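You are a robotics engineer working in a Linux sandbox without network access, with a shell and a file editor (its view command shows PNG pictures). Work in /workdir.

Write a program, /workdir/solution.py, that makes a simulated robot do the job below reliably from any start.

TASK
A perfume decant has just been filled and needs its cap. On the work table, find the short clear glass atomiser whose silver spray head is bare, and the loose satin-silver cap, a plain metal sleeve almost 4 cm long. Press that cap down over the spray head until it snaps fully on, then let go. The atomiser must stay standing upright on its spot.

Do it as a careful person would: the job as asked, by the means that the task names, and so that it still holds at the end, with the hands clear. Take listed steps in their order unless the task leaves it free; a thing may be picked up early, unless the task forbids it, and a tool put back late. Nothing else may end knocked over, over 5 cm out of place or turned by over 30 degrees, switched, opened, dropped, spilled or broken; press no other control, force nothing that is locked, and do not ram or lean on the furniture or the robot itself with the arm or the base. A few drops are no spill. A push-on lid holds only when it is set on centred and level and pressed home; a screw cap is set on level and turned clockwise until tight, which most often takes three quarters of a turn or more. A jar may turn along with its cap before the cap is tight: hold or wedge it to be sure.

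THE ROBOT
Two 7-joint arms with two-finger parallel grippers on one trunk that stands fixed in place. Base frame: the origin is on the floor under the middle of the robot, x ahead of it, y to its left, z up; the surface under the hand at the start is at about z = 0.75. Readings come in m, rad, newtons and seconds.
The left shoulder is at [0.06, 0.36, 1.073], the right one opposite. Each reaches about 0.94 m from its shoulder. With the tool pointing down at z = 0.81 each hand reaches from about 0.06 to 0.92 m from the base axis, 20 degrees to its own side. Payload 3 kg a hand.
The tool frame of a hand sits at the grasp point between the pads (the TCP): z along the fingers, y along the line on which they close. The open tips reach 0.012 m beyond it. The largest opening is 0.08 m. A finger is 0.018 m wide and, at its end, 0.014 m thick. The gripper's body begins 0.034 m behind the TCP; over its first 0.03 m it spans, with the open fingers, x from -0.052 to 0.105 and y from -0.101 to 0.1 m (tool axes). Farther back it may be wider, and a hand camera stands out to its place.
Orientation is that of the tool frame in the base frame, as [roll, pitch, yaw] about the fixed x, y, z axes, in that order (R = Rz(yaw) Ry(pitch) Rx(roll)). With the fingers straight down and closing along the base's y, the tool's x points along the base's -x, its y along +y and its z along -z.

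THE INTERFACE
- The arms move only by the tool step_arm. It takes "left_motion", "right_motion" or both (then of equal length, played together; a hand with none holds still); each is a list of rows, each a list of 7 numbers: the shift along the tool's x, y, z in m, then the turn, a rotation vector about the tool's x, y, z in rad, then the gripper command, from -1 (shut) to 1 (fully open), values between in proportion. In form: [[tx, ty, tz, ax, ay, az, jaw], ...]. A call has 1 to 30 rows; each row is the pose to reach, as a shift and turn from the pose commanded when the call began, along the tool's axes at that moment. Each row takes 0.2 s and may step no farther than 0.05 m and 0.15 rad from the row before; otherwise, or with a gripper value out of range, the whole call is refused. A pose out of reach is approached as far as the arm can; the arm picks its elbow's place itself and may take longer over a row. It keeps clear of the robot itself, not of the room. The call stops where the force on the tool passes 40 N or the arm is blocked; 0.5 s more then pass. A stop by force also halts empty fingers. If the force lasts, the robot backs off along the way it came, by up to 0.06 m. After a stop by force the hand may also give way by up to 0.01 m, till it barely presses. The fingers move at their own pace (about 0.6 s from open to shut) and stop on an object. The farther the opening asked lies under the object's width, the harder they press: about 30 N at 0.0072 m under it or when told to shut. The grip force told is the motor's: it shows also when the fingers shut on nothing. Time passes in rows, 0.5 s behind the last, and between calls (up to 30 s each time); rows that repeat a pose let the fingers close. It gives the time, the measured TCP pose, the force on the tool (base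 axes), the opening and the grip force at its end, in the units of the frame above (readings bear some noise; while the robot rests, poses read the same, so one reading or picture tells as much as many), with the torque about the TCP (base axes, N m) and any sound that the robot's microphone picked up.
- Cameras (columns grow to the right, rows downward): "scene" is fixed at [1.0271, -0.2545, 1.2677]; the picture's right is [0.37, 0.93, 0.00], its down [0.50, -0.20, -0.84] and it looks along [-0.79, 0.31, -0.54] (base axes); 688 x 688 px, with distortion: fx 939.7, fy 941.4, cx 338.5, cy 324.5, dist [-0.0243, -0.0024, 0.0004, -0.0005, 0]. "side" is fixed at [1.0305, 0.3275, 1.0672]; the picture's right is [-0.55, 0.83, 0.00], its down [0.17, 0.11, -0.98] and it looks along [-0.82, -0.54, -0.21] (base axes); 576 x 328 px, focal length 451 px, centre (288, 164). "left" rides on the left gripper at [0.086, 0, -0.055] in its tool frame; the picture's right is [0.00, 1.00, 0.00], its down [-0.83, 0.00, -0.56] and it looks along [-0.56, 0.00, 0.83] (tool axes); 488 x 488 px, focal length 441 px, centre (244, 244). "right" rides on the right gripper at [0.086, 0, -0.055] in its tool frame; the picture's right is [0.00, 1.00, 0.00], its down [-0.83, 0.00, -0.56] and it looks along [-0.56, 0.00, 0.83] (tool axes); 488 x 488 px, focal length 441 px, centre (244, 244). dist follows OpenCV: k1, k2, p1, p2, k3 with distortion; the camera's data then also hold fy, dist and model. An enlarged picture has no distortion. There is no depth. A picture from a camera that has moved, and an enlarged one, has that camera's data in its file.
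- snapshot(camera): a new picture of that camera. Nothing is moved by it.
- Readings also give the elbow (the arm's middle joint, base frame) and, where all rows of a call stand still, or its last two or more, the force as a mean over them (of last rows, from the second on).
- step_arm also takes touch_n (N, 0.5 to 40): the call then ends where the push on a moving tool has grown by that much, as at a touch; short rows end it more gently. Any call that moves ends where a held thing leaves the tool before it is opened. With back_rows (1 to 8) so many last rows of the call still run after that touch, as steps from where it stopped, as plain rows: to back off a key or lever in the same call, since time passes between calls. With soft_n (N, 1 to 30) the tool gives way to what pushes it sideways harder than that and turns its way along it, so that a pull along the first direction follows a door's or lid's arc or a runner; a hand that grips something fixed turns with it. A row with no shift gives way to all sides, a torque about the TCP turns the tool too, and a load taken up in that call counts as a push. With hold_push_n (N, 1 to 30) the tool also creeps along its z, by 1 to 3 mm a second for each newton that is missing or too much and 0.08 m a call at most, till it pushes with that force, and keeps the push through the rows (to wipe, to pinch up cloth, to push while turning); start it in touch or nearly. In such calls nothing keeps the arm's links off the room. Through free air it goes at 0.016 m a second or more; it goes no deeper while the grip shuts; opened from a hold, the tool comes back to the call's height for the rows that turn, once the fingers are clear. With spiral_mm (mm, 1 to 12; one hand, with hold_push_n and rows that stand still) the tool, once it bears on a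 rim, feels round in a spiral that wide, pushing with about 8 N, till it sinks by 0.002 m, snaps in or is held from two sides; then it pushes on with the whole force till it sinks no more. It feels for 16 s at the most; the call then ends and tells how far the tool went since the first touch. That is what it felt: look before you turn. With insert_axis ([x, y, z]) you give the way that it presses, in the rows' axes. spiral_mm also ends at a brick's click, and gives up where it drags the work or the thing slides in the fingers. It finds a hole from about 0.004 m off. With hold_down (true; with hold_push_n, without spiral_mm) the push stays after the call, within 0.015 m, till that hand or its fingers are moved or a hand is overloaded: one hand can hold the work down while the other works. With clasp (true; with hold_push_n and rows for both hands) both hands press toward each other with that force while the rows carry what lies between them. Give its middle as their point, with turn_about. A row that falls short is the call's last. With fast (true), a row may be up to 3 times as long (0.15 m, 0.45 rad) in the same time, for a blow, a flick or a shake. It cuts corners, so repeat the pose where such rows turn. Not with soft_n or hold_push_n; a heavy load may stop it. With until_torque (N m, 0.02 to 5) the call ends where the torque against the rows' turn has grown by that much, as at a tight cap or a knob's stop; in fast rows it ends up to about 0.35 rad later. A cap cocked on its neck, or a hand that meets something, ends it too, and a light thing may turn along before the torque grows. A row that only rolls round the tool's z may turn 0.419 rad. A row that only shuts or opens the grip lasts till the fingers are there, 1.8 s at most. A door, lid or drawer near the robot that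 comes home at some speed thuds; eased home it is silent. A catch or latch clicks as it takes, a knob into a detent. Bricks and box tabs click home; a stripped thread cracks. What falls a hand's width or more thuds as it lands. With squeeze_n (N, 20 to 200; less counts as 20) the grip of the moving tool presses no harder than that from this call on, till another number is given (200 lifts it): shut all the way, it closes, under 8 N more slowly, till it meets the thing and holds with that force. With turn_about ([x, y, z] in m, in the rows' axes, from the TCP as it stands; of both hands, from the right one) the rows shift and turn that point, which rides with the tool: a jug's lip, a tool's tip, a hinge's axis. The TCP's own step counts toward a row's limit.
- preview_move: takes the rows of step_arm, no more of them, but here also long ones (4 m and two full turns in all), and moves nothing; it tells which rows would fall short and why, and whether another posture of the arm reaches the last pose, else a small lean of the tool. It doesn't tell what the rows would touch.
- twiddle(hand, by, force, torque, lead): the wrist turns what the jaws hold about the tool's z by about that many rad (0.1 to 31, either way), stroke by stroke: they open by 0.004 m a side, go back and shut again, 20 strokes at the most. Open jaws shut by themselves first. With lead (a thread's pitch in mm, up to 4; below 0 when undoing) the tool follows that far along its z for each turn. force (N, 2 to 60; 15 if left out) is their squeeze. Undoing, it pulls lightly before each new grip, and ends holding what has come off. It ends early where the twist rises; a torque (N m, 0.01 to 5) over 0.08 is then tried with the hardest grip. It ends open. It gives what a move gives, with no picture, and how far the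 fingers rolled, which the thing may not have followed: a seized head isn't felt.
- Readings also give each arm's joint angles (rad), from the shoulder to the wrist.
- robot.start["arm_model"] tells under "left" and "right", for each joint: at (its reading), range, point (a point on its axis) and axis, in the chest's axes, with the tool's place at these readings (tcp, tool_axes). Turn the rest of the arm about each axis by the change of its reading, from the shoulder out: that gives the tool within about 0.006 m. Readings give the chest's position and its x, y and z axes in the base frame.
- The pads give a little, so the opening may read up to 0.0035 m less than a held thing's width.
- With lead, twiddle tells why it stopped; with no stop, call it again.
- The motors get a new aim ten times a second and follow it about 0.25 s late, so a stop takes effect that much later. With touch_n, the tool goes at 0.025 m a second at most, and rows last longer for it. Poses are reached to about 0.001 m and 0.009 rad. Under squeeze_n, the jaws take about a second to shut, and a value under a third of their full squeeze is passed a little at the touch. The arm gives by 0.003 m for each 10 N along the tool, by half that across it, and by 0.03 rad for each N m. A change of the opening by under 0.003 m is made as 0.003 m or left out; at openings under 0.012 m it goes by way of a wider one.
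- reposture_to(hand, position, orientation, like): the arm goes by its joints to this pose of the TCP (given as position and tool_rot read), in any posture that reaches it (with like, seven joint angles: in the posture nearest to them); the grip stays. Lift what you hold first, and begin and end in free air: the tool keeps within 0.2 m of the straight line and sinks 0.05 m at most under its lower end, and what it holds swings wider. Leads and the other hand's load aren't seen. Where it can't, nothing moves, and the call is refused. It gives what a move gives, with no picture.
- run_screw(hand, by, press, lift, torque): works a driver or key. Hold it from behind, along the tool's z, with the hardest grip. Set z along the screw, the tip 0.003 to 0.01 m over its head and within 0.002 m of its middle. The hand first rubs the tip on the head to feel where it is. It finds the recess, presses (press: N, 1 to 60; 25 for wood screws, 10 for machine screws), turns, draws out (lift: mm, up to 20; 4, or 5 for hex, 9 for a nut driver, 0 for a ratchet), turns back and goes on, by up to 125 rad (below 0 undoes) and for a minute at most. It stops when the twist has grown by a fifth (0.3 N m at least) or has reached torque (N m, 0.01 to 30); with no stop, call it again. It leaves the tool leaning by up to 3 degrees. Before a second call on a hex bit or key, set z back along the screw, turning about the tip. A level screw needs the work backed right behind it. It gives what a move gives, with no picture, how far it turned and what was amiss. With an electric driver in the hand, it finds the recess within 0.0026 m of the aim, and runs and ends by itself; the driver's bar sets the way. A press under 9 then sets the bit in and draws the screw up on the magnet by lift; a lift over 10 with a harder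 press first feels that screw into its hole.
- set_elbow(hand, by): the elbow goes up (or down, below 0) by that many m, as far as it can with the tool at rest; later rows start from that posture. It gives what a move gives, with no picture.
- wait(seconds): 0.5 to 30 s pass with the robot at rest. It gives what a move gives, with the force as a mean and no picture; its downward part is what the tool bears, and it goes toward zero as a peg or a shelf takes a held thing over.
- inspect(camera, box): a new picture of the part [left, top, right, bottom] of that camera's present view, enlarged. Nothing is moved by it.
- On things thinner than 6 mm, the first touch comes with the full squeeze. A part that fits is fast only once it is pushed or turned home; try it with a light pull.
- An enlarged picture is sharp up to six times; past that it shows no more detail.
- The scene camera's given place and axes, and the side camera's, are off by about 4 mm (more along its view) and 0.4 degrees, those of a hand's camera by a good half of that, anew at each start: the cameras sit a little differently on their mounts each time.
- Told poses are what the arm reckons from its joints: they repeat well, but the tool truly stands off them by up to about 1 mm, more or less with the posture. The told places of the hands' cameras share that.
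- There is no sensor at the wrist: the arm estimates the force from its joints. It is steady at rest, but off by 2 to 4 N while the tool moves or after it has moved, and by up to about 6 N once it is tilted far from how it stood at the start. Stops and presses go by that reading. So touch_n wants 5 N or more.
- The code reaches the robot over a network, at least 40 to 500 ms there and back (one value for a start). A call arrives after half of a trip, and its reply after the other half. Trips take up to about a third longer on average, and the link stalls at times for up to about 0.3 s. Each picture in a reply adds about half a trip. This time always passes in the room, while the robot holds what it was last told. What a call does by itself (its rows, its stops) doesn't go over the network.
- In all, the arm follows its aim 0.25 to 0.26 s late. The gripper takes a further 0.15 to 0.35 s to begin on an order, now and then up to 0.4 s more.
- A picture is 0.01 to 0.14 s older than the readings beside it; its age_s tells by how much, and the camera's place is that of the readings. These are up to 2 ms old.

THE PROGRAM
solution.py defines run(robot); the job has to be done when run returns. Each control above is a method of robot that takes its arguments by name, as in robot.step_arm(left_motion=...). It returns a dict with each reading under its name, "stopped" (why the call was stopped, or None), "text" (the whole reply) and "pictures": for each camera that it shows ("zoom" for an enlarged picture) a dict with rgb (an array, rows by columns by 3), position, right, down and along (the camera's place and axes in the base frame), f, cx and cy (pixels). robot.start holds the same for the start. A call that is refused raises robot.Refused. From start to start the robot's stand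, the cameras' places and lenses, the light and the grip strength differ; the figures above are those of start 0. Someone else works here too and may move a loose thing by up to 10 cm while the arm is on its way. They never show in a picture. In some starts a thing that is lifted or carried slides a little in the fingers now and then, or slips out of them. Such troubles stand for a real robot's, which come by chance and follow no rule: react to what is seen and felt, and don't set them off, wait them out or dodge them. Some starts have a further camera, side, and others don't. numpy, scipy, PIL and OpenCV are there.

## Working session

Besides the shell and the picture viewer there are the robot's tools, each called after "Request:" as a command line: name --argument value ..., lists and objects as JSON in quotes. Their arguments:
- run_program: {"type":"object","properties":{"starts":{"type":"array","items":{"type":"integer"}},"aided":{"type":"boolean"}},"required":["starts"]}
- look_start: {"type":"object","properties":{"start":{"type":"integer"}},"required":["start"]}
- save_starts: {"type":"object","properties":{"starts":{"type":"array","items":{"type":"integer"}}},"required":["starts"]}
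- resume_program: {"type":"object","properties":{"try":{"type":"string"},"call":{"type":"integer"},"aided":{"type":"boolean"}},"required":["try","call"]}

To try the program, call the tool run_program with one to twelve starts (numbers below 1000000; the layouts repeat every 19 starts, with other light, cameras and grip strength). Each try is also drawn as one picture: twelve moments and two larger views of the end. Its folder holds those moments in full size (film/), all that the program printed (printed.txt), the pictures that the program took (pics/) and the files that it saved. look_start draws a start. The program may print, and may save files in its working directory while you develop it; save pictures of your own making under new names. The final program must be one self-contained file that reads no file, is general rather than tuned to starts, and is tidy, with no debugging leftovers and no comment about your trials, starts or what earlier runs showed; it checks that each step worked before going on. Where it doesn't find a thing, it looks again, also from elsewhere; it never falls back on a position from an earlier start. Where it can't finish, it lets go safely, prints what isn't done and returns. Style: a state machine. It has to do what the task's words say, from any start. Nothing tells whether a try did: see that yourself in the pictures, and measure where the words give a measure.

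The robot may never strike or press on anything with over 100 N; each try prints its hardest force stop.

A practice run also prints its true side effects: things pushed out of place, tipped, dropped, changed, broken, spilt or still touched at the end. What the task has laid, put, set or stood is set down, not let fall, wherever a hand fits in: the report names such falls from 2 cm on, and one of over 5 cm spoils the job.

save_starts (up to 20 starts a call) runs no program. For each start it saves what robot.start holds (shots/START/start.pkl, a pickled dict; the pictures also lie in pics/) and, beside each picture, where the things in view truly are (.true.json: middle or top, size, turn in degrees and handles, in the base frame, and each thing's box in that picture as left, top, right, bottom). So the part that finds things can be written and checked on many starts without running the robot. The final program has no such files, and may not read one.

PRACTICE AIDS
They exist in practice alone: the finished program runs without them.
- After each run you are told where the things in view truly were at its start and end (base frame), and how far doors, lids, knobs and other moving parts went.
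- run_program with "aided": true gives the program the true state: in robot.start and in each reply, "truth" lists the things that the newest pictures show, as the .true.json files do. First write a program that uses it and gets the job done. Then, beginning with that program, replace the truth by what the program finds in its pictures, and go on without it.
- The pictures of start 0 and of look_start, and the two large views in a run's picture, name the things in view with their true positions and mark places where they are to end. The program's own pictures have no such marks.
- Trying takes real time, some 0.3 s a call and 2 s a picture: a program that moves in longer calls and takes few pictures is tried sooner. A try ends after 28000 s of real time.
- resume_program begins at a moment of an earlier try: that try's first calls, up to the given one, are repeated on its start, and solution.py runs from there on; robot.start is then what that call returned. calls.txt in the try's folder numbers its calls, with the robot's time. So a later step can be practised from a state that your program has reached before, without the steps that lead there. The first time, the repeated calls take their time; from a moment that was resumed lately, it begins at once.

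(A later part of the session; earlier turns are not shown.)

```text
truly, at the end (base frame, m): spray pump middle [0.571, -0.091, 0.787], turned 90.0 degrees; long satin overcap middle [0.571, -0.091, 0.816], turned 90.0 degrees; short silver-capped atomiser button middle [0.571, -0.091, 0.817], slid to -0.0 (shut 0.0, open 0.003); short silver-capped perfume atomiser middle [0.571, -0.091, 0.777], turned 90.0 degrees; flacon cap middle [0.783, -0.071, 0.764], turned 84.0 degrees; flacon cap middle [0.779, -0.179, 0.764], turned 93.0 degrees; test tube middle [0.796, 0.067, 0.832], turned 90.0 degrees; toner cap middle [0.801, -0.264, 0.918], turned 178.0 degrees; toner bottle middle [0.801, -0.264, 0.835], turned 178.0 degrees; test tube middle [0.798, 0.092, 0.832], turned 90.0 degrees; dropper cap middle [0.847, 0.0, 0.806], turned 125.0 degrees; black perfume flacon middle [0.836, -0.077, 0.764], turned 84.0 degrees; green perfume flacon middle [0.831, -0.176, 0.764], turned 93.0 degrees; dropper bottle middle [0.847, 0.0, 0.785], turned 125.0 degrees; sample cap middle [0.833, -0.239, 0.815], turned 90.0 degrees; test tube middle [0.8, 0.117, 0.832], turned 90.0 degrees
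truly, parts that move: short silver-capped atomiser button slides from 0 (shut) to 3 (open) mm: -0 at the start, -0 to -0 on the way, -0 at the end
carry left p [ 0.5694 -0.0907  0.8753] err_mm [-0.6 -0.7  0.3] rot_mrad [ 1.5927 -0.0005 -0.5927] F [ 1.3 -0.2  1.5] w 0.0162 30.4 
    truth carry cap [0.57, -0.091, 0.859] tilt 0 yaw 90.0 [0.841, 0.877]
    truth carry bot [0.57, -0.09, 0.777] tilt 0 yaw 90.0 [0.75, 0.805]
27.5 hover left p [ 0.5694 -0.0904  0.861 ] err_mm [-0.6 -0.4  0. ] rot_mrad [ 1.5927 -0.0005 -0.5927] F [1.9 0.1 0.4] w 0.0162 30.0 
    truth hover cap [0.57, -0.09, 0.845] tilt 0 yaw 90.0 [0.827, 0.863]
    truth hover bot [0.57, -0.09, 0.777] tilt 0 yaw 90.0 [0.75, 0.805]
32.0 slide left p [ 0.5697 -0.0905  0.8325] err_mm [-0.3 -0.5  3.5] rot_mrad [ 1.5927 -0.0005 -0.5927] F [ 0.5 -0.6  1.1] w 0.0162 30.4 ["stopped in row 17 (left hand): the force on the tool changed by as much as was asked; the commanded pose now lies on the row's line, as far along as the tool got"]
    truth slide cap [0.57, -0.09, 0.817] tilt 0 yaw 90.0 [0.799, 0.835]
    truth slide bot [0.57, -0.09, 0.777] tilt 0 yaw 90.0 [0.75, 0.805]
33.9 press left p [ 0.5699 -0.0907  0.8324] err_mm [ 0.2 -0.2  1.4] rot_mrad [0. 0. 0.] F [ 0.3 -0.2  4.6] w 0.0162 30.5 
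35.5 press left p [ 0.5702 -0.0909  0.8323] err_mm [ 0.5 -0.4  2.8] rot_mrad [0. 0. 0.] F [-0.1  0.1  6.5] w 0.0162 30.0 
37.2 press left p [ 0.5702 -0.091   0.832 ] err_mm [ 0.5 -0.5  4. ] rot_mrad [-2.0012 -1.9988 -0.002 ] F [0.5 0.3 8. ] w 0.0162 30.4 
38.9 press left p [ 0.5706 -0.0909  0.8319] err_mm [ 0.9 -0.4  5.4] rot_mrad [-3.1877 -3.9981 -0.0064] F [-0.1 -0.4 11.2] w 0.0162 29.7 
40.5 press left p [ 0.5706 -0.0909  0.8319] err_mm [ 0.9 -0.4  6.9] rot_mrad [-3.1877 -3.9981 -0.0064] F [-0.6  0.5 13.5] w 0.0162 30.0 
42.2 press left p [ 0.5715 -0.091   0.8309] err_mm [ 1.8 -0.5  7.4] rot_mrad [-1.1883 -4.9993 -0.003 ] F [-0.6  0.8 15.1] w 0.0162 30.1 ['heard: snap']
    truth pressed cap [0.571, -0.091, 0.815] tilt 1 yaw 90.0 [0.797, 0.834]
    truth pressed bot [0.571, -0.091, 0.777] tilt 0 yaw 90.0 [0.75, 0.805]
43.6 ease left p [ 0.5711 -0.0906  0.8309] err_mm [ 1.4  -0.1   2.87] rot_mrad [-3.1877 -3.9981 -0.0064] F [ 1. -1.  6.] w 0.0162 29.9 
45.8  left p [ 0.5705 -0.0908  0.8309] err_mm [ 0.8  -0.3   2.87] rot_mrad [-1.1877 -3.9993 -0.0024] F [ 0.5 -0.4  0.8] w 0.0481 0.1 
46.8  left p [ 0.5697 -0.0899  0.8779] err_mm [ 0.    0.6  -0.13] rot_mrad [-3.1863  1.9984  2.1885] F [ 0.1 -0.4  0. ] w 0.0481 0.1 
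    truth end cap [0.571, -0.091, 0.816] tilt 0 yaw 90.0 [0.798, 0.834]
    truth end bot [0.571, -0.091, 0.777] tilt 0 yaw 90.0 [0.75, 0.805]

start 4: the program ran to its end; ended at 44 s after 50 calls; force stops 0; side effects: none; picture: runs/005_start4/film.png
truly, at the start (base frame, m): spray pump middle [0.62, -0.09, 0.787], turned 90.0 degrees; short silver-capped atomiser button middle [0.62, -0.09, 0.817], slid to -0.0 (shut 0.0, open 0.003); short silver-capped perfume atomiser middle [0.62, -0.09, 0.777], turned 90.0 degrees; long satin overcap middle [0.62, 0.05, 0.768], turned 90.0 degrees; test tube middle [0.853, 0.167, 0.832], turned 90.0 degrees; test tube middle [0.852, 0.142, 0.832], turned 90.0 degrees; test tube middle [0.85, 0.117, 0.832], turned 90.0 degrees; test tube middle [0.848, 0.092, 0.832], turned 90.0 degrees; test tube middle [0.846, 0.067, 0.832], turned 90.0 degrees; toner bottle middle [0.851, -0.264, 0.835], turned 178.0 degrees; wide sample cap middle [0.877, 0.09, 0.82], turned 90.0 degrees; flacon cap middle [0.829, -0.179, 0.764], turned 93.0 degrees; lettered box lid middle [0.722, -0.504, 0.778], turned 91.0 degrees; test tube rack middle [0.863, 0.104, 0.786], turned 86.0 degrees; sample cap middle [0.883, -0.239, 0.815], turned 90.0 degrees; gold-capped sample vial middle [0.877, 0.09, 0.787], turned 90.0 degrees
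truly, at the end (base frame, m): spray pump middle [0.621, -0.091, 0.787], turned 90.0 degrees; long satin overcap middle [0.621, -0.091, 0.817], turned 90.0 degrees; short silver-capped atomiser button middle [0.621, -0.091, 0.817], slid to -0.0 (shut 0.0, open 0.003); short silver-capped perfume atomiser middle [0.621, -0.091, 0.777], turned 90.0 degrees; flacon cap middle [0.833, -0.071, 0.764], turned 84.0 degrees; flacon cap middle [0.829, -0.179, 0.764], turned 93.0 degrees; test tube middle [0.846, 0.067, 0.832], turned 90.0 degrees; toner bottle middle [0.851, -0.264, 0.835], turned 178.0 degrees; test tube middle [0.848, 0.092, 0.832], turned 90.0 degrees; dropper cap middle [0.897, 0.0, 0.806], turned 125.0 degrees; black perfume flacon middle [0.886, -0.077, 0.764], turned 84.0 degrees; green perfume flacon middle [0.881, -0.176, 0.764], turned 93.0 degrees; dropper bottle middle [0.897, 0.0, 0.785], turned 125.0 degrees; test tube middle [0.85, 0.117, 0.832], turned 90.0 degrees; test tube rack middle [0.863, 0.104, 0.786], turned 86.0 degrees; test tube middle [0.852, 0.142, 0.832], turned 90.0 degrees
truly, parts that move: short silver-capped atomiser button slides from 0 (shut) to 3 (open) mm: -0 at the start, -0 to -0 on the way, -0 at the end; silver button slides from 0 (shut) to 3 (open) mm: -0 at the start, -0 to -0 on the way, -0 at the end
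24.2 hover left p [ 0.6199 -0.0906  0.8607] err_mm [-0.1 -0.6 -0.3] rot_mrad [-0.4073 -0.0003  1.5927] F [ 1.2 -0.3  1.9] w 0.0161 27.7 
    truth hover cap [0.62, -0.091, 0.845] tilt 0 yaw 90.0 [0.827, 0.863]
    truth hover bot [0.62, -0.09, 0.777] tilt 0 yaw 90.0 [0.75, 0.805]
27.4 slide left p [ 0.6196 -0.0904  0.8421] err_mm [-0.4 -0.4 13.1] rot_mrad [1.5911 2.0013 1.5911] F [0.5 0.5 3. ] w 0.0161 27.1 ["stopped in row 12 (left hand): the force on the tool changed by as much as was asked; the commanded pose now lies on the row's line, as far along as the tool got"]
    truth slide cap [0.62, -0.091, 0.826] tilt 0 yaw 90.0 [0.808, 0.844]
    truth slide bot [0.62, -0.09, 0.777] tilt 0 yaw 90.0 [0.75, 0.805]
29.0 press left p [ 0.6196 -0.0905  0.842 ] err_mm [ 0.  -0.1  1.4] rot_mrad [ 0.0032 -2.     -0.    ] F [0.5 0.7 5.2] w 0.0161 27.3 
30.6 press left p [ 0.62   -0.0907  0.842 ] err_mm [ 0.4 -0.3  2.9] rot_mrad [ 0.0032 -2.     -0.    ] F [-0.2  1.3  8.7] w 0.0161 26.9 
32.2 press left p [ 0.6202 -0.091   0.842 ] err_mm [ 0.6 -0.6  4.4] rot_mrad [ 0.0032 -2.     -0.    ] F [-0.5  1.4 10. ] w 0.0161 27.0 
33.7 press left p [ 0.6205 -0.0912  0.8418] err_mm [ 0.9 -0.8  5.7] rot_mrad [-1.992  -5.0032 -0.001 ] F [-0.5  0.9 12.8] w 0.0164 26.8 
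35.3 press left p [ 0.6206 -0.0912  0.8418] err_mm [ 1.  -0.8  7.2] rot_mrad [-1.9889 -7.0032 -0.003 ] F [-0.4  0.9 14.3] w 0.0164 27.2 
36.9 press left p [ 0.6212 -0.0919  0.8412] err_mm [ 1.6 -1.5  8.1] rot_mrad [-1.9889 -7.0032 -0.003 ] F [-0.6  1.3 17.3] w 0.0164 26.9 
38.4 press left p [ 0.6209 -0.0917  0.8403] err_mm [ 1.3 -1.3  8.7] rot_mrad [-1.171  -9.0019 -0.003 ] F [ 0.2  1.3 17.3] w 0.0164 26.9 
40.0 press left p [ 0.6214 -0.0921  0.8392] err_mm [ 1.8 -1.7  9.1] rot_mrad [-1.171  -9.0019 -0.003 ] F [-0.2  1.7 17. ] w 0.0164 26.6 
    truth pressed cap [0.622, -0.092, 0.826] tilt 1 yaw 90.0 [0.808, 0.844]
    truth pressed bot [0.621, -0.091, 0.777] tilt 0 yaw 90.0 [0.75, 0.805]
41.3 ease left p [ 0.6206 -0.0914  0.8394] err_mm [ 1.  -1.   4.2] rot_mrad [-0.9904 -6.0016 -0.001 ] F [1.7 0.  8.5] w 0.0164 27.2 
43.0  left p [ 0.6206 -0.0914  0.8393] err_mm [ 1.  -1.   4.1] rot_mrad [-0.9904 -6.0016 -0.001 ] F [0.9 0.3 2.1] w 0.0484 0.2 
43.9  left p [ 0.6196 -0.0904  0.8847] err_mm [ 0.   0.  -0.5] rot_mrad [-0.9904 -6.0016 -0.001 ] F [ 0.2 -0.5  0. ] w 0.0484 0.2 
    truth end cap [0.621, -0.091, 0.817] tilt 0 yaw 90.0 [0.799, 0.835]
    truth end bot [0.621, -0.091, 0.777] tilt 0 yaw 90.0 [0.75, 0.805]

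start 5: the program ran to its end; ended at 44 s after 48 calls; force stops 0; side effects: none; picture: runs/005_start5/film.png
truly, at the start (base frame, m): spray pump middle [0.62, -0.04, 0.787], turned 90.0 degrees; short silver-capped atomiser button middle [0.62, -0.04, 0.817], slid to -0.0 (shut 0.0, open 0.003); short silver-capped perfume atomiser middle [0.62, -0.04, 0.777], turned 90.0 degrees; long satin overcap middle [0.62, 0.1, 0.768], turned 90.0 degrees; toner bottle middle [0.851, -0.214, 0.835], turned 178.0 degrees; lettered box lid middle [0.722, -0.454, 0.778], turned 91.0 degrees; flacon cap middle [0.829, -0.129, 0.764], turned 93.0 degrees; flat gift box middle [0.722, -0.454, 0.77], turned 91.0 degrees; sample cap middle [0.883, -0.189, 0.815], turned 90.0 degrees; spray pump middle [0.872, -0.127, 0.765], turned 93.0 degrees; test tube middle [0.853, 0.217, 0.832], turned 90.0 degrees; test tube middle [0.852, 0.192, 0.832], turned 90.0 degrees
truly, at the end (base frame, m): spray pump middle [0.621, -0.041, 0.787], turned 90.0 degrees; long satin overcap middle [0.621, -0.041, 0.816], turned 90.0 degrees; short silver-capped atomiser button middle [0.621, -0.041, 0.817], slid to -0.0 (shut 0.0, open 0.003); short silver-capped perfume atomiser middle [0.621, -0.041, 0.777], turned 90.0 degrees; flacon cap middle [0.833, -0.021, 0.764], turned 84.0 degrees; flacon cap middle [0.829, -0.129, 0.764], turned 93.0 degrees; spray pump middle [0.872, -0.127, 0.765], turned 93.0 degrees; test tube middle [0.846, 0.117, 0.832], turned 90.0 degrees; toner bottle middle [0.851, -0.214, 0.835], turned 178.0 degrees; test tube middle [0.848, 0.142, 0.832], turned 90.0 degrees; black perfume flacon middle [0.886, -0.027, 0.764], turned 84.0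 degrees; green perfume flacon middle [0.881, -0.126, 0.764], turned 93.0 degrees; dropper bottle middle [0.896, 0.049, 0.785], turned 125.0 degrees; test tube middle [0.85, 0.167, 0.832], turned 90.0 degrees; test tube rack middle [0.863, 0.154, 0.786], turned 86.0 degrees; test tube middle [0.852, 0.192, 0.832], turned 90.0 degrees
truly, parts that move: short silver-capped atomiser button slides from 0 (shut) to 3 (open) mm: -0 at the start, -0 to -0 on the way, -0 at the end; silver button slides from 0 (shut) to 3 (open) mm: -0 at the start, -0 to -0 on the way, -0 at the end
6199 -0.0402  0.8753] err_mm [-0.1 -0.2  0.3] rot_mrad [-3.5911 -2.0029  1.5891] F [ 1.2 -0.8  0. ] w 0.0162 37.9 
    truth carry cap [0.62, -0.04, 0.86] tilt 0 yaw 90.0 [0.841, 0.878]
    truth carry bot [0.62, -0.04, 0.777] tilt 0 yaw 90.0 [0.75, 0.805]
25.6 hover left p [ 0.6201 -0.0397  0.8612] err_mm [0.1 0.3 0.2] rot_mrad [-3.5911 -2.0029  1.5891] F [ 2.1 -2.5 -0.9] w 0.0162 37.7 
    truth hover cap [0.62, -0.04, 0.845] tilt 0 yaw 90.0 [0.827, 0.864]
    truth hover bot [0.62, -0.04, 0.777] tilt 0 yaw 90.0 [0.75, 0.805]
29.9 slide left p [ 0.6203 -0.0403  0.8328] err_mm [ 0.3 -0.3  3.8] rot_mrad [-3.5911 -2.0029  1.5891] F [ 1.3 -3.2  1.7] w 0.0162 37.7 ["stopped in row 17 (left hand): the force on the tool changed by as much as was asked; the commanded pose now lies on the row's line, as far along as the tool got"]
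    truth slide cap [0.62, -0.041, 0.817] tilt 0 yaw 90.0 [0.799, 0.835]
    truth slide bot [0.62, -0.04, 0.777] tilt 0 yaw 90.0 [0.75, 0.805]
31.7 press left p [ 0.6205 -0.0405  0.8326] err_mm [ 0.2 -0.2  1.3] rot_mrad [0. 0. 0.] F [ 0.7 -3.   5.1] w 0.0162 38.3 
33.3 press left p [ 0.6205 -0.0402  0.8326] err_mm [0.2 0.1 2.8] rot_mrad [-1.9968 -2.0032 -0.006 ] F [ 0.9 -3.7  6.4] w 0.0162 37.7 
34.9 press left p [ 0.6207 -0.0409  0.8323] err_mm [ 0.4 -0.6  4. ] rot_mrad [ 0.0032 -2.     -0.    ] F [ 0.2 -2.4  8.5] w 0.0162 37.6 
36.5 press left p [ 0.6211 -0.0408  0.8322] err_mm [ 0.8 -0.5  5.4] rot_mrad [-1.9968 -2.0032 -0.006 ] F [-0.2 -2.6 11.7] w 0.0162 37.7 
38.1 press left p [ 0.621  -0.0412  0.8321] err_mm [ 0.7 -0.9  6.8] rot_mrad [-1.992  -5.0032 -0.009 ] F [ 0.5 -2.2 13. ] w 0.0162 38.2 
39.7 press left p [ 0.6216 -0.041   0.831 ] err_mm [ 1.3 -0.7  7.2] rot_mrad [-1.9952 -3.0032 -0.007 ] F [-0.5 -1.8 15.6] w 0.0162 37.9 ['heard: snap']
    truth pressed cap [0.621, -0.041, 0.815] tilt 0 yaw 90.0 [0.797, 0.833]
    truth pressed bot [0.621, -0.041, 0.777] tilt 0 yaw 90.0 [0.75, 0.805]
41.1 ease left p [ 0.6212 -0.0409  0.8311] err_mm [ 0.9  -0.6   2.62] rot_mrad [-1.992  -5.0032 -0.009 ] F [ 2.5 -3.3  6.7] w 0.0162 38.0 
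42.7  left p [ 0.6211 -0.0409  0.8311] err_mm [ 0.8  -0.6   2.62] rot_mrad [-1.992  -5.0032 -0.009 ] F [ 1.5 -3.   1.2] w 0.0482 0.0 
43.7  left p [ 0.6201 -0.0396  0.8774] err_mm [-0.2   0.7  -1.08] rot_mrad [ 4.1758  6.0066 -0.0042] F [-0.6 -2.1 -0.9] w 0.0482 0.0 
    truth end cap [0.621, -0.041, 0.816] tilt 0 yaw 90.0 [0.798, 0.834]
    truth end bot [0.621, -0.041, 0.777] tilt 0 yaw 90.0 [0.75, 0.805]

start 6: the program ran to its end; ended at 53 s after 50 calls; force stops 0; side effects: none; picture: runs/005_start6/film.png
truly, at the start (base frame, m): spray pump middle [0.52, -0.09, 0.787], turned 90.0 degrees; toner cap middle [0.751, -0.264, 0.918], turned 178.0 degrees; long satin overcap middle [0.52, 0.05, 0.768], turned 90.0 degrees; toner bottle middle [0.751, -0.264, 0.835], turned 178.0 degrees; lettered box lid middle [0.622, -0.504, 0.778], turned 91.0 degrees; short silver-capped atomiser button middle [0.52, -0.09, 0.817], slid to -0.0 (shut 0.0, open 0.003); test tube middle [0.753, 0.167, 0.832], turned 90.0 degrees; test tube middle [0.752, 0.142, 0.832], turned 90.0 degrees; test tube middle [0.75, 0.117, 0.832], turned 90.0 degrees; flat gift box middle [0.622, -0.504, 0.77], turned 91.0 degrees; test tube middle [0.748, 0.092, 0.832], turned 90.0 degrees; test tube middle [0.746, 0.067, 0.832], turned 90.0 degrees; square sample cap middle [0.781, 0.14, 0.842], turned 86.0 degrees; square sample cap middle [0.782, 0.165, 0.838], turned 98.0 degrees; short silver-capped perfume atomiser middle [0.52, -0.09, 0.777], turned 90.0 degrees; wide sample cap middle [0.777, 0.09, 0.82], turned 90.0 degrees
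truly, at the end (base frame, m): spray pump middle [0.521, -0.091, 0.787], turned 90.0 degrees; long satin overcap middle [0.521, -0.091, 0.817], turned 83.0 degrees; short silver-capped atomiser button middle [0.521, -0.091, 0.817], slid to -0.0 (shut 0.0, open 0.003); short silver-capped perfume atomiser middle [0.521, -0.091, 0.777], turned 90.0 degrees; flacon cap middle [0.733, -0.071, 0.764], turned 84.0 degrees; flacon cap middle [0.729, -0.179, 0.764], turned 93.0 degrees; test tube middle [0.746, 0.067, 0.832], turned 90.0 degrees; toner cap middle [0.751, -0.264, 0.918], turned 178.0 degrees; toner bottle middle [0.751, -0.264, 0.835], turned 178.0 degrees; test tube middle [0.748, 0.092, 0.832], turned 90.0 degrees; dropper cap middle [0.797, 0.0, 0.806], turned 125.0 degrees; black perfume flacon middle [0.786, -0.077, 0.764], turned 84.0 degrees; green perfume flacon middle [0.781, -0.176, 0.764], turned 93.0 degrees; dropper bottle middle [0.797, 0.0, 0.785], turned 125.0 degrees; test tube middle [0.75, 0.117, 0.832], turned 90.0 degrees; wide sample cap middle [0.777, 0.09, 0.82], turned 90.0 degrees
truly, parts that move: short silver-capped atomiser button slides from 0 (shut) to 3 (open) mm: -0 at the start, -0 to -0 on the way, -0 at the end
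 left p [ 0.5205 -0.0902  0.8607] err_mm [ 0.5 -0.2 -0.3] rot_mrad [ 1.5911 -2.0013 -1.5911] F [-0.6 -0.2  1.1] w 0.0159 44.3 
    truth hover cap [0.52, -0.091, 0.845] tilt 0 yaw 90.0 [0.827, 0.863]
    truth hover bot [0.52, -0.09, 0.777] tilt 0 yaw 90.0 [0.75, 0.805]
33.3 slide left p [ 0.5206 -0.0907  0.8426] err_mm [ 0.6 -0.7 13.6] rot_mrad [ 1.5927 -0.0013 -1.5927] F [1.1 0.2 3. ] w 0.0159 43.6 ["stopped in row 13 (left hand): the force on the tool changed by as much as was asked; the commanded pose now lies on the row's line, as far along as the tool got"]
    truth slide cap [0.52, -0.092, 0.826] tilt 0 yaw 90.0 [0.808, 0.844]
    truth slide bot [0.52, -0.09, 0.777] tilt 0 yaw 90.0 [0.75, 0.805]
35.5 press left p [ 0.5203 -0.0905  0.8425] err_mm [-0.3  0.2  1.4] rot_mrad [-0.0032 -2.     -0.    ] F [2.  0.8 7. ] w 0.0159 44.1 
37.2 press left p [ 0.5205 -0.0908  0.8425] err_mm [-0.1 -0.1  2.9] rot_mrad [-0.0032 -2.     -0.    ] F [1.  2.  9.4] w 0.0159 43.8 
39.0 press left p [ 0.5205 -0.0904  0.8424] err_mm [-0.1  0.3  4.3] rot_mrad [-1.0032 -1.9984 -0.001 ] F [ 0.7  0.7 10.8] w 0.0159 44.2 
40.8 press left p [ 0.5208 -0.0908  0.8424] err_mm [ 0.2 -0.1  5.8] rot_mrad [-0.0032 -2.     -0.    ] F [-0.5 -0.5 14.8] w 0.0159 44.1 
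42.5 press left p [ 0.5209 -0.0912  0.8424] err_mm [ 0.3 -0.5  7.3] rot_mrad [-0.0064 -4.     -0.    ] F [ 0.4  1.1 16.9] w 0.0159 44.5 
44.2 press left p [ 0.5212 -0.0912  0.8421] err_mm [ 0.6 -0.5  8.5] rot_mrad [-2.1933 -4.9965 -0.0055] F [ 0.   0.  20.3] w 0.0159 43.8 
46.0 press left p [ 0.5216 -0.0916  0.842 ] err_mm [ 1.  -0.9  9.9] rot_mrad [-1.1964 -6.9981 -0.0041] F [-0.1 -0.4 20.1] w 0.0159 43.6 
47.7 press left p [ 0.5222 -0.0921  0.8421] err_mm [ 1.6 -1.4 11.5] rot_mrad [-1.1964 -6.9981 -0.0041] F [-0.7  0.  23.6] w 0.0159 43.5 
    truth pressed cap [0.522, -0.093, 0.826] tilt 0 yaw 90.0 [0.808, 0.844]
    truth pressed bot [0.521, -0.091, 0.777] tilt 0 yaw 90.0 [0.75, 0.805]
49.6 ease left p [ 0.5217 -0.0916  0.8422] err_mm [ 1.1  -0.9   4.52] rot_mrad [-1.1996 -8.9981 -0.0053] F [ 3.2 -3.3 10.4] w 0.0159 43.8 
51.3  left p [ 0.5209 -0.091   0.8423] err_mm [ 0.3  -0.3   4.62] rot_mrad [-1.1964 -6.9981 -0.0041] F [ 0.7 -2.6  1.3] w 0.048 0.1 
52.5  left p [ 0.5206 -0.0901  0.888 ] err_mm [0.   0.6  0.32] rot_mrad [ 2.     -0.0032 -0.    ] F [-0.8 -3.2  1.2] w 0.048 0.1 
    truth end cap [0.521, -0.091, 0.817] tilt 0 yaw 83.0 [0.799, 0.835]
    truth end bot [0.521, -0.091, 0.777] tilt 0 yaw 90.0 [0.75, 0.805]

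start 7: the program ran to its end; ended at 59 s after 50 calls; force stops 0; side effects: none; picture: runs/005_start7/film.png
truly, at the start (base frame, m): spray pump middle [0.57, -0.09, 0.787], turned 90.0 degrees; short silver-capped atomiser button middle [0.57, -0.09, 0.817], slid to -0.0 (shut 0.0, open 0.003); short silver-capped perfume atomiser middle [0.57, -0.09, 0.777], turned 90.0 degrees; toner cap middle [0.801, -0.264, 0.918], turned 178.0 degrees; test tube middle [0.803, 0.167, 0.832], turned 90.0 degrees; test tube middle [0.802, 0.142, 0.832], turned 90.0 degrees; large storage basket middle [0.676, 0.482, 0.83], turned 89.0 degrees; toner bottle middle [0.801, -0.264, 0.835], turned 178.0 degrees; square sample cap middle [0.832, 0.165, 0.838], turned 98.0 degrees; test tube middle [0.8, 0.117, 0.832], turned 90.0 degrees; square sample cap middle [0.831, 0.14, 0.842], turned 86.0 degrees; slim glass vial middle [0.83, 0.346, 0.819], turned 88.0 degrees; white wiping cloth middle [0.675, 0.42, 0.754], its own corners [[0.738, 0.364, 0.754], [0.72, 0.492, 0.754], [0.611, 0.477, 0.754], [0.629, 0.348, 0.755]], 100% lying open; test tube middle [0.798, 0.092, 0.832], turned 90.0 degrees; slim glass vial middle [0.831, 0.365, 0.819], turned 88.0 degrees; slim glass vial middle [0.833, 0.384, 0.819], turned 88.0 degrees
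truly, at the end (base frame, m): spray pump middle [0.57, -0.091, 0.787], turned 89.0 degrees; long satin overcap middle [0.57, -0.091, 0.817], turned 116.0 degrees; short silver-capped perfume atomiser middle [0.57, -0.091, 0.777], turned 89.0 degrees; flacon cap middle [0.783, -0.071, 0.764], turned 84.0 degrees; flacon cap middle [0.779, -0.179, 0.764], turned 93.0 degrees; test tube middle [0.796, 0.067, 0.832], turned 90.0 degrees; toner cap middle [0.801, -0.264, 0.918], turned 178.0 degrees; toner bottle middle [0.801, -0.264, 0.835], turned 178.0 degrees; test tube middle [0.798, 0.092, 0.832], turned 90.0 degrees; dropper cap middle [0.847, 0.0, 0.806], turned 125.0 degrees; black perfume flacon middle [0.836, -0.077, 0.764], turned 84.0 degrees; green perfume flacon middle [0.831, -0.176, 0.764], turned 93.0 degrees; sample cap middle [0.833, -0.239, 0.815], turned 90.0 degrees; dropper bottle middle [0.847, 0.0, 0.785], turned 125.0 degrees; test tube middle [0.8, 0.117, 0.832], turned 90.0 degrees; wide sample cap middle [0.827, 0.09, 0.82], turned 90.0 degrees
truly, parts that move: short silver-capped atomiser button slides from 0 (shut) to 3 (open) mm: -0 at the start, -0 to -0 on the way, -0 at the end
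 0.805]
33.8 hover left p [ 0.57   -0.0907  0.8616] err_mm [ 0.  -0.7  0.6] rot_mrad [-0.4078 -1.9999 -0.4078] F [ 0.  -0.8 -0.7] w 0.0161 36.3 
    truth hover cap [0.57, -0.091, 0.845] tilt 0 yaw 117.0 [0.827, 0.863]
    truth hover bot [0.57, -0.09, 0.777] tilt 0 yaw 90.0 [0.75, 0.805]
37.7 slide left p [ 0.5706 -0.0904  0.8427] err_mm [ 0.6 -0.4 13.7] rot_mrad [-0.4078 -1.9999 -0.4078] F [ 0.6 -1.1  0. ] w 0.0161 35.9 ["stopped in row 13 (left hand): the force on the tool changed by as much as was asked; the commanded pose now lies on the row's line, as far along as the tool got"]
    truth slide cap [0.571, -0.091, 0.826] tilt 0 yaw 117.0 [0.808, 0.844]
    truth slide bot [0.57, -0.09, 0.777] tilt 0 yaw 90.0 [0.75, 0.805]
39.9 press left p [ 0.5699 -0.0907  0.843 ] err_mm [-0.7 -0.3  1.8] rot_mrad [0. 0. 0.] F [ 1.  -0.8  2.5] w 0.0161 35.8 
41.7 press left p [ 0.5704 -0.0908  0.8428] err_mm [-0.2 -0.4  3.1] rot_mrad [0. 0. 0.] F [ 0.3 -0.2  6.3] w 0.0161 35.8 
43.5 press left p [ 0.5704 -0.0907  0.8428] err_mm [-0.2 -0.3  4.6] rot_mrad [-1.1861 -1.9995 -0.0036] F [ 0.1 -0.9  7.7] w 0.0161 35.8 
45.3 press left p [ 0.5703 -0.0908  0.8427] err_mm [-0.3 -0.4  6. ] rot_mrad [-1.185  -3.0001  0.9959] F [ 0.4 -0.5 10.9] w 0.0161 35.9 
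47.1 press left p [ 0.5707 -0.0912  0.8427] err_mm [ 0.1 -0.8  7.5] rot_mrad [ 0.815  -2.9999  1.0029] F [ 0.  -0.2 13. ] w 0.0161 35.9 
48.9 press left p [ 0.571  -0.0916  0.8424] err_mm [ 0.4 -1.2  8.7] rot_mrad [-0.1848 -5.      0.9992] F [-0.5  0.3 16.3] w 0.0161 36.3 
50.7 press left p [ 0.5711 -0.0916  0.8423] err_mm [ 0.5 -1.2 10.1] rot_mrad [-1.1848 -5.0001  0.9947] F [-0.4 -0.4 17.9] w 0.0161 36.3 
52.5 press left p [ 0.5717 -0.0919  0.8423] err_mm [ 1.1 -1.5 11.6] rot_mrad [-1.1846 -7.0001  0.9935] F [-0.6 -0.2 20.9] w 0.0161 36.1 
    truth pressed cap [0.572, -0.092, 0.826] tilt 1 yaw 116.0 [0.808, 0.844]
    truth pressed bot [0.571, -0.091, 0.777] tilt 0 yaw 90.0 [0.75, 0.805]
54.5 ease left p [ 0.5712 -0.0911  0.8424] err_mm [ 0.6  -0.7   5.43] rot_mrad [-1.1848 -5.0001  0.9947] F [ 1.1 -1.9  8.6] w 0.0161 35.8 
56.5  left p [ 0.5711 -0.091   0.8424] err_mm [ 0.5  -0.6   5.43] rot_mrad [-1.1853 -3.      0.8105] F [ 0.3 -1.6 -0.5] w 0.048 0.0 
57.8  left p [ 0.57   -0.0897  0.887 ] err_mm [-0.6   0.7   0.03] rot_mrad [1.9988 2.0012 2.002 ] F [ 0.3 -0.2 -1.2] w 0.048 0.0 
    truth end cap [0.57, -0.091, 0.817] tilt 0 yaw 116.0 [0.799, 0.835]
    truth end bot [0.57, -0.091, 0.777] tilt 0 yaw 89.0 [0.75, 0.805]

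start 8: the program ran to its end; ended at 41 s after 48 calls; force stops 0; side effects: none; picture: runs/005_start8/film.png
truly, at the start (base frame, m): spray pump middle [0.62, -0.09, 0.787], turned 90.0 degrees; long satin overcap middle [0.62, 0.05, 0.768], turned 90.0 degrees; short silver-capped atomiser button middle [0.62, -0.09, 0.817], slid to -0.0 (shut 0.0, open 0.003); short silver-capped perfume atomiser middle [0.62, -0.09, 0.777], turned 90.0 degrees; toner cap middle [0.851, -0.264, 0.918], turned 178.0 degrees; test tube middle [0.853, 0.167, 0.832], turned 90.0 degrees; white wiping cloth middle [0.725, 0.42, 0.754], its own corners [[0.788, 0.364, 0.754], [0.77, 0.492, 0.754], [0.661, 0.477, 0.754], [0.679, 0.348, 0.755]], 100% lying open; test tube middle [0.852, 0.142, 0.832], turned 90.0 degrees; test tube middle [0.85, 0.117, 0.832], turned 90.0 degrees; large storage basket middle [0.726, 0.482, 0.83], turned 89.0 degrees; test tube middle [0.848, 0.092, 0.832], turned 90.0 degrees; test tube middle [0.846, 0.067, 0.832], turned 90.0 degrees; lettered box lid middle [0.722, -0.504, 0.778], turned 91.0 degrees; toner bottle middle [0.851, -0.264, 0.835], turned 178.0 degrees; test tube rack middle [0.863, 0.104, 0.786], turned 86.0 degrees; flat gift box middle [0.722, -0.504, 0.77], turned 91.0 degrees
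truly, at the end (base frame, m): spray pump middle [0.621, -0.081, 0.787], turned 91.0 degrees; long satin overcap middle [0.621, -0.081, 0.816], turned 91.0 degrees; short silver-capped atomiser button middle [0.621, -0.081, 0.817], slid to -0.0 (shut 0.0, open 0.003); short silver-capped perfume atomiser middle [0.621, -0.081, 0.777], turned 91.0 degrees; flacon cap middle [0.833, -0.071, 0.764], turned 84.0 degrees; flacon cap middle [0.829, -0.179, 0.764], turned 93.0 degrees; test tube middle [0.846, 0.067, 0.832], turned 90.0 degrees; toner cap middle [0.851, -0.264, 0.918], turned 178.0 degrees; toner bottle middle [0.851, -0.264, 0.835], turned 178.0 degrees; test tube middle [0.848, 0.092, 0.832], turned 90.0 degrees; black perfume flacon middle [0.886, -0.077, 0.764], turned 84.0 degrees; green perfume flacon middle [0.881, -0.176, 0.764], turned 93.0 degrees; dropper bottle middle [0.897, 0.0, 0.785], turned 125.0 degrees; test tube rack middle [0.863, 0.104, 0.786], turned 86.0 degrees; silver button middle [0.943, -0.121, 0.756], slid to -0.0 (shut 0.0, open 0.003); long spray pump middle [0.974, -0.082, 0.756], turned -39.0 degrees
truly, parts that move: short silver-capped atomiser button slides from 0 (shut) to 3 (open) mm: -0 at the start, -0 to -0 on the way, -0 at the end; silver button slides from 0 (shut) to 3 (open) mm: -0 at the start, -0 to -0 on the way, -0 at the end
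0 [0.75, 0.805]
21.7 carry left p [ 0.6194 -0.0902  0.8749] err_mm [-0.6 -0.2 -0.1] rot_mrad [ 1.5942  1.9987 -1.5942] F [0.4 0.3 0. ] w 0.0159 38.3 
    truth carry cap [0.62, -0.09, 0.859] tilt 0 yaw 90.0 [0.841, 0.877]
    truth carry bot [0.62, -0.09, 0.777] tilt 0 yaw 90.0 [0.75, 0.805]
23.3 hover left p [ 0.6197 -0.0906  0.8608] err_mm [-0.3 -0.6 -0.2] rot_mrad [ 1.5927 -0.0013 -1.5927] F [ 0.8  0.1 -1. ] w 0.0159 38.5 
    truth hover cap [0.62, -0.09, 0.845] tilt 0 yaw 90.0 [0.827, 0.863]
    truth hover bot [0.62, -0.09, 0.777] tilt 0 yaw 90.0 [0.75, 0.805]
27.6 slide left p [ 0.6195 -0.0908  0.8326] err_mm [-0.5 -0.8  3.6] rot_mrad [ 1.5927 -0.0013 -1.5927] F [0.2 0.9 0.6] w 0.0159 37.3 ["stopped in row 17 (left hand): the force on the tool changed by as much as was asked; the commanded pose now lies on the row's line, as far along as the tool got"]
    truth slide cap [0.62, -0.09, 0.817] tilt 0 yaw 90.0 [0.799, 0.835]
    truth slide bot [0.62, -0.09, 0.777] tilt 0 yaw 90.0 [0.75, 0.805]
29.2 press left p [ 0.6199 -0.0904  0.8325] err_mm [0.4 0.4 1.4] rot_mrad [0. 0. 0.] F [0.4 0.7 4. ] w 0.0159 38.4 
30.8 press left p [ 0.6202 -0.0906  0.8324] err_mm [0.7 0.2 2.8] rot_mrad [0. 0. 0.] F [0.4 1.  5.2] w 0.0159 37.5 
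32.3 press left p [ 0.6201 -0.0909  0.8324] err_mm [ 0.6 -0.1  4.3] rot_mrad [-2.0032 -1.9968 -0.002 ] F [1.1 1.3 6.7] w 0.0159 38.3 
33.9 press left p [ 0.6203 -0.0909  0.8323] err_mm [ 0.8 -0.1  5.7] rot_mrad [-3.1901 -2.9949 -0.0048] F [-0.7  1.2  9.5] w 0.0159 38.6 
35.5 press left p [ 0.6205 -0.0908  0.8322] err_mm [1.  0.  7.1] rot_mrad [-3.1901 -2.9949 -0.0048] F [-0.7  1.3 10.9] w 0.0159 38.0 
37.0 press left p [ 0.6208 -0.0911  0.8314] err_mm [ 1.3 -0.3  7.8] rot_mrad [-1.0032 -1.9984 -0.001 ] F [-2.7  2.6 12.7] w 0.0159 37.5 ['heard: snap']
    truth pressed cap [0.621, -0.09, 0.815] tilt 0 yaw 90.0 [0.797, 0.833]
    truth pressed bot [0.621, -0.09, 0.777] tilt 0 yaw 90.0 [0.75, 0.805]
38.0 ease left p [ 0.6206 -0.0909  0.8314] err_mm [ 1.1  -0.1   3.99] rot_mrad [-3.1901 -2.9949 -0.0048] F [-0.6  0.8  6.1] w 0.0159 38.1 
39.6  left p [ 0.6205 -0.0907  0.8315] err_mm [1.   0.1  4.09] rot_mrad [-3.1901 -2.9949 -0.0048] F [-0.7  1.2 -0.7] w 0.0479 0.0 
40.6  left p [ 0.6194 -0.0899  0.8769] err_mm [-0.1   0.9  -0.51] rot_mrad [-3.1901 -2.9949 -0.0048] F [ 0.7  1.3 -0.9] w 0.0479 0.1 
    truth end cap [0.621, -0.081, 0.816] tilt 0 yaw 91.0 [0.798, 0.834]
    truth end bot [0.621, -0.081, 0.777] tilt 0 yaw 91.0 [0.75, 0.805]

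start 9: the program ran to its end; ended at 45 s after 49 calls; force stops 0; side effects: none; picture: runs/005_start9/film.png
truly, at the start (base frame, m): spray pump middle [0.62, -0.04, 0.787], turned 90.0 degrees; short silver-capped atomiser button middle [0.62, -0.04, 0.817], slid to -0.0 (shut 0.0, open 0.003); short silver-capped perfume atomiser middle [0.62, -0.04, 0.777], turned 90.0 degrees; toner cap middle [0.851, -0.214, 0.918], turned 178.0 degrees; long satin overcap middle [0.62, 0.1, 0.768], turned 90.0 degrees; test tube middle [0.853, 0.217, 0.832], turned 90.0 degrees; test tube middle [0.852, 0.192, 0.832], turned 90.0 degrees; test tube middle [0.85, 0.167, 0.832], turned 90.0 degrees; test tube middle [0.848, 0.142, 0.832], turned 90.0 degrees; square sample cap middle [0.881, 0.19, 0.842], turned 86.0 degrees; test tube middle [0.846, 0.117, 0.832], turned 90.0 degrees; toner bottle middle [0.851, -0.214, 0.835], turned 178.0 degrees; wide sample cap middle [0.877, 0.14, 0.82], turned 90.0 degrees; test tube rack middle [0.863, 0.154, 0.786], turned 86.0 degrees; flacon cap middle [0.829, -0.129, 0.764], turned 93.0 degrees; gold-capped sample vial middle [0.877, 0.14, 0.787], turned 90.0 degrees
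truly, at the end (base frame, m): spray pump middle [0.62, -0.041, 0.787], turned 90.0 degrees; long satin overcap middle [0.62, -0.041, 0.816], turned 90.0 degrees; short silver-capped atomiser button middle [0.62, -0.041, 0.817], slid to -0.0 (shut 0.0, open 0.003); short silver-capped perfume atomiser middle [0.62, -0.041, 0.777], turned 90.0 degrees; flacon cap middle [0.833, -0.021, 0.764], turned 84.0 degrees; flacon cap middle [0.829, -0.129, 0.764], turned 93.0 degrees; test tube middle [0.846, 0.117, 0.832], turned 90.0 degrees; toner cap middle [0.851, -0.214, 0.918], turned 178.0 degrees; toner bottle middle [0.851, -0.214, 0.835], turned 178.0 degrees; test tube middle [0.848, 0.142, 0.832], turned 90.0 degrees; dropper cap middle [0.896, 0.049, 0.806], turned 125.0 degrees; black perfume flacon middle [0.886, -0.027, 0.764], turned 84.0 degrees; green perfume flacon middle [0.881, -0.126, 0.764], turned 93.0 degrees; dropper bottle middle [0.896, 0.049, 0.785], turned 125.0 degrees; test tube middle [0.85, 0.167, 0.832], turned 90.0 degrees; wide sample cap middle [0.877, 0.14, 0.82], turned 90.0 degrees
truly, parts that move: short silver-capped atomiser button slides from 0 (shut) to 3 (open) mm: -0 at the start, -0 to -0 on the way, -0 at the end
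4] tilt 1 yaw 90.0 [0.836, 0.872]
    truth carry bot [0.62, -0.04, 0.777] tilt 0 yaw 90.0 [0.75, 0.805]
25.3 hover left p [ 0.6197 -0.0395  0.8606] err_mm [-0.3  0.5 -0.4] rot_mrad [-1.5921  2.0005 -0.5911] F [ 0.7 -0.5  1.9] w 0.0163 23.9 
    truth hover cap [0.619, -0.04, 0.84] tilt 1 yaw 90.0 [0.822, 0.858]
    truth hover bot [0.62, -0.04, 0.777] tilt 0 yaw 90.0 [0.75, 0.805]
29.2 slide left p [ 0.6203 -0.0401  0.8376] err_mm [ 0.3 -0.1  8.6] rot_mrad [-1.5921  2.0005 -0.5911] F [-0.4 -0.7  2.1] w 0.0163 24.3 ["stopped in row 16 (left hand): the force on the tool changed by as much as was asked; the commanded pose now lies on the row's line, as far along as the tool got"]
    truth slide cap [0.62, -0.04, 0.817] tilt 1 yaw 90.0 [0.799, 0.835]
    truth slide bot [0.62, -0.04, 0.777] tilt 0 yaw 90.0 [0.75, 0.805]
30.9 press left p [ 0.62   -0.0403  0.8375] err_mm [-0.3 -0.2  1.4] rot_mrad [-1.0024 -3.9994  0.    ] F [ 0.1 -0.2  5.4] w 0.0163 24.1 
32.5 press left p [ 0.6204 -0.0405  0.8374] err_mm [ 0.1 -0.4  2.8] rot_mrad [-1.0012 -1.9994  0.001 ] F [-0.5 -0.2  7.1] w 0.0163 24.5 
34.0 press left p [ 0.6202 -0.0404  0.8374] err_mm [-0.1 -0.3  4.3] rot_mrad [-2.003  -4.9988 -0.001 ] F [ 0.1 -0.8  8.3] w 0.0163 24.2 
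35.6 press left p [ 0.6209 -0.0409  0.8373] err_mm [ 0.6 -0.8  5.7] rot_mrad [-4.0005 -4.9996  0.998 ] F [-0.3 -0.8 11.5] w 0.0163 23.7 
37.2 press left p [ 0.6212 -0.041   0.8372] err_mm [ 0.9 -0.9  7.1] rot_mrad [-4.0007 -6.9996  0.994 ] F [-0.6 -0.7 13.2] w 0.0163 23.9 
38.8 press left p [ 0.6216 -0.0413  0.8369] err_mm [ 1.3 -1.2  8.3] rot_mrad [-4.0007 -6.9996  0.994 ] F [-0.7 -0.7 14.3] w 0.0163 24.3 
40.4 press left p [ 0.6215 -0.0414  0.8354] err_mm [ 1.2 -1.3  8.3] rot_mrad [-4.     -9.      1.1753] F [-1.2 -0.5 16.3] w 0.0163 24.4 ['heard: snap']
    truth pressed cap [0.621, -0.041, 0.815] tilt 1 yaw 90.0 [0.797, 0.834]
    truth pressed bot [0.621, -0.041, 0.777] tilt 1 yaw 90.0 [0.75, 0.805]
41.7 ease left p [ 0.6211 -0.0409  0.8353] err_mm [ 0.8  -0.8   3.31] rot_mrad [-3.     -5.      1.1838] F [ 0.3 -1.8  8.3] w 0.0163 23.3 
43.5  left p [ 0.621  -0.0409  0.8354] err_mm [ 0.7  -0.8   3.41] rot_mrad [-3.     -5.      1.1838] F [ 0.1 -1.7  1.5] w 0.0481 0.0 
44.5  left p [ 0.6198 -0.0398  0.882 ] err_mm [-0.5   0.3   0.01] rot_mrad [3.1853 0.0016 2.1789] F [ 0.1 -1.5 -0.7] w 0.0481 0.0 
    truth end cap [0.62, -0.041, 0.816] tilt 0 yaw 90.0 [0.798, 0.834]
    truth end bot [0.62, -0.041, 0.777] tilt 0 yaw 90.0 [0.75, 0.805]

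start 10: the program ran to its end; ended at 43 s after 50 calls; force stops 0; side effects: none; picture: runs/005_start10/film.png
truly, at the start (base frame, m): spray pump middle [0.52, -0.09, 0.787], turned 90.0 degrees; toner cap middle [0.751, -0.264, 0.918], turned 178.0 degrees; long satin overcap middle [0.52, 0.05, 0.768], turned 90.0 degrees; short silver-capped atomiser button middle [0.52, -0.09, 0.817], slid to -0.0 (shut 0.0, open 0.003); test tube middle [0.752, 0.142, 0.832], turned 90.0 degrees; test tube middle [0.75, 0.117, 0.832], turned 90.0 degrees; toner bottle middle [0.751, -0.264, 0.835], turned 178.0 degrees; test tube middle [0.753, 0.167, 0.832], turned 90.0 degrees; test tube middle [0.748, 0.092, 0.832], turned 90.0 degrees; test tube middle [0.746, 0.067, 0.832], turned 90.0 degrees; square sample cap middle [0.781, 0.14, 0.842], turned 86.0 degrees; short silver-capped perfume atomiser middle [0.52, -0.09, 0.777], turned 90.0 degrees; square sample cap middle [0.782, 0.165, 0.838], turned 98.0 degrees; sample cap middle [0.783, -0.239, 0.815], turned 90.0 degrees; wide sample cap middle [0.777, 0.09, 0.82], turned 90.0 degrees; flacon cap middle [0.729, -0.179, 0.764], turned 93.0 degrees
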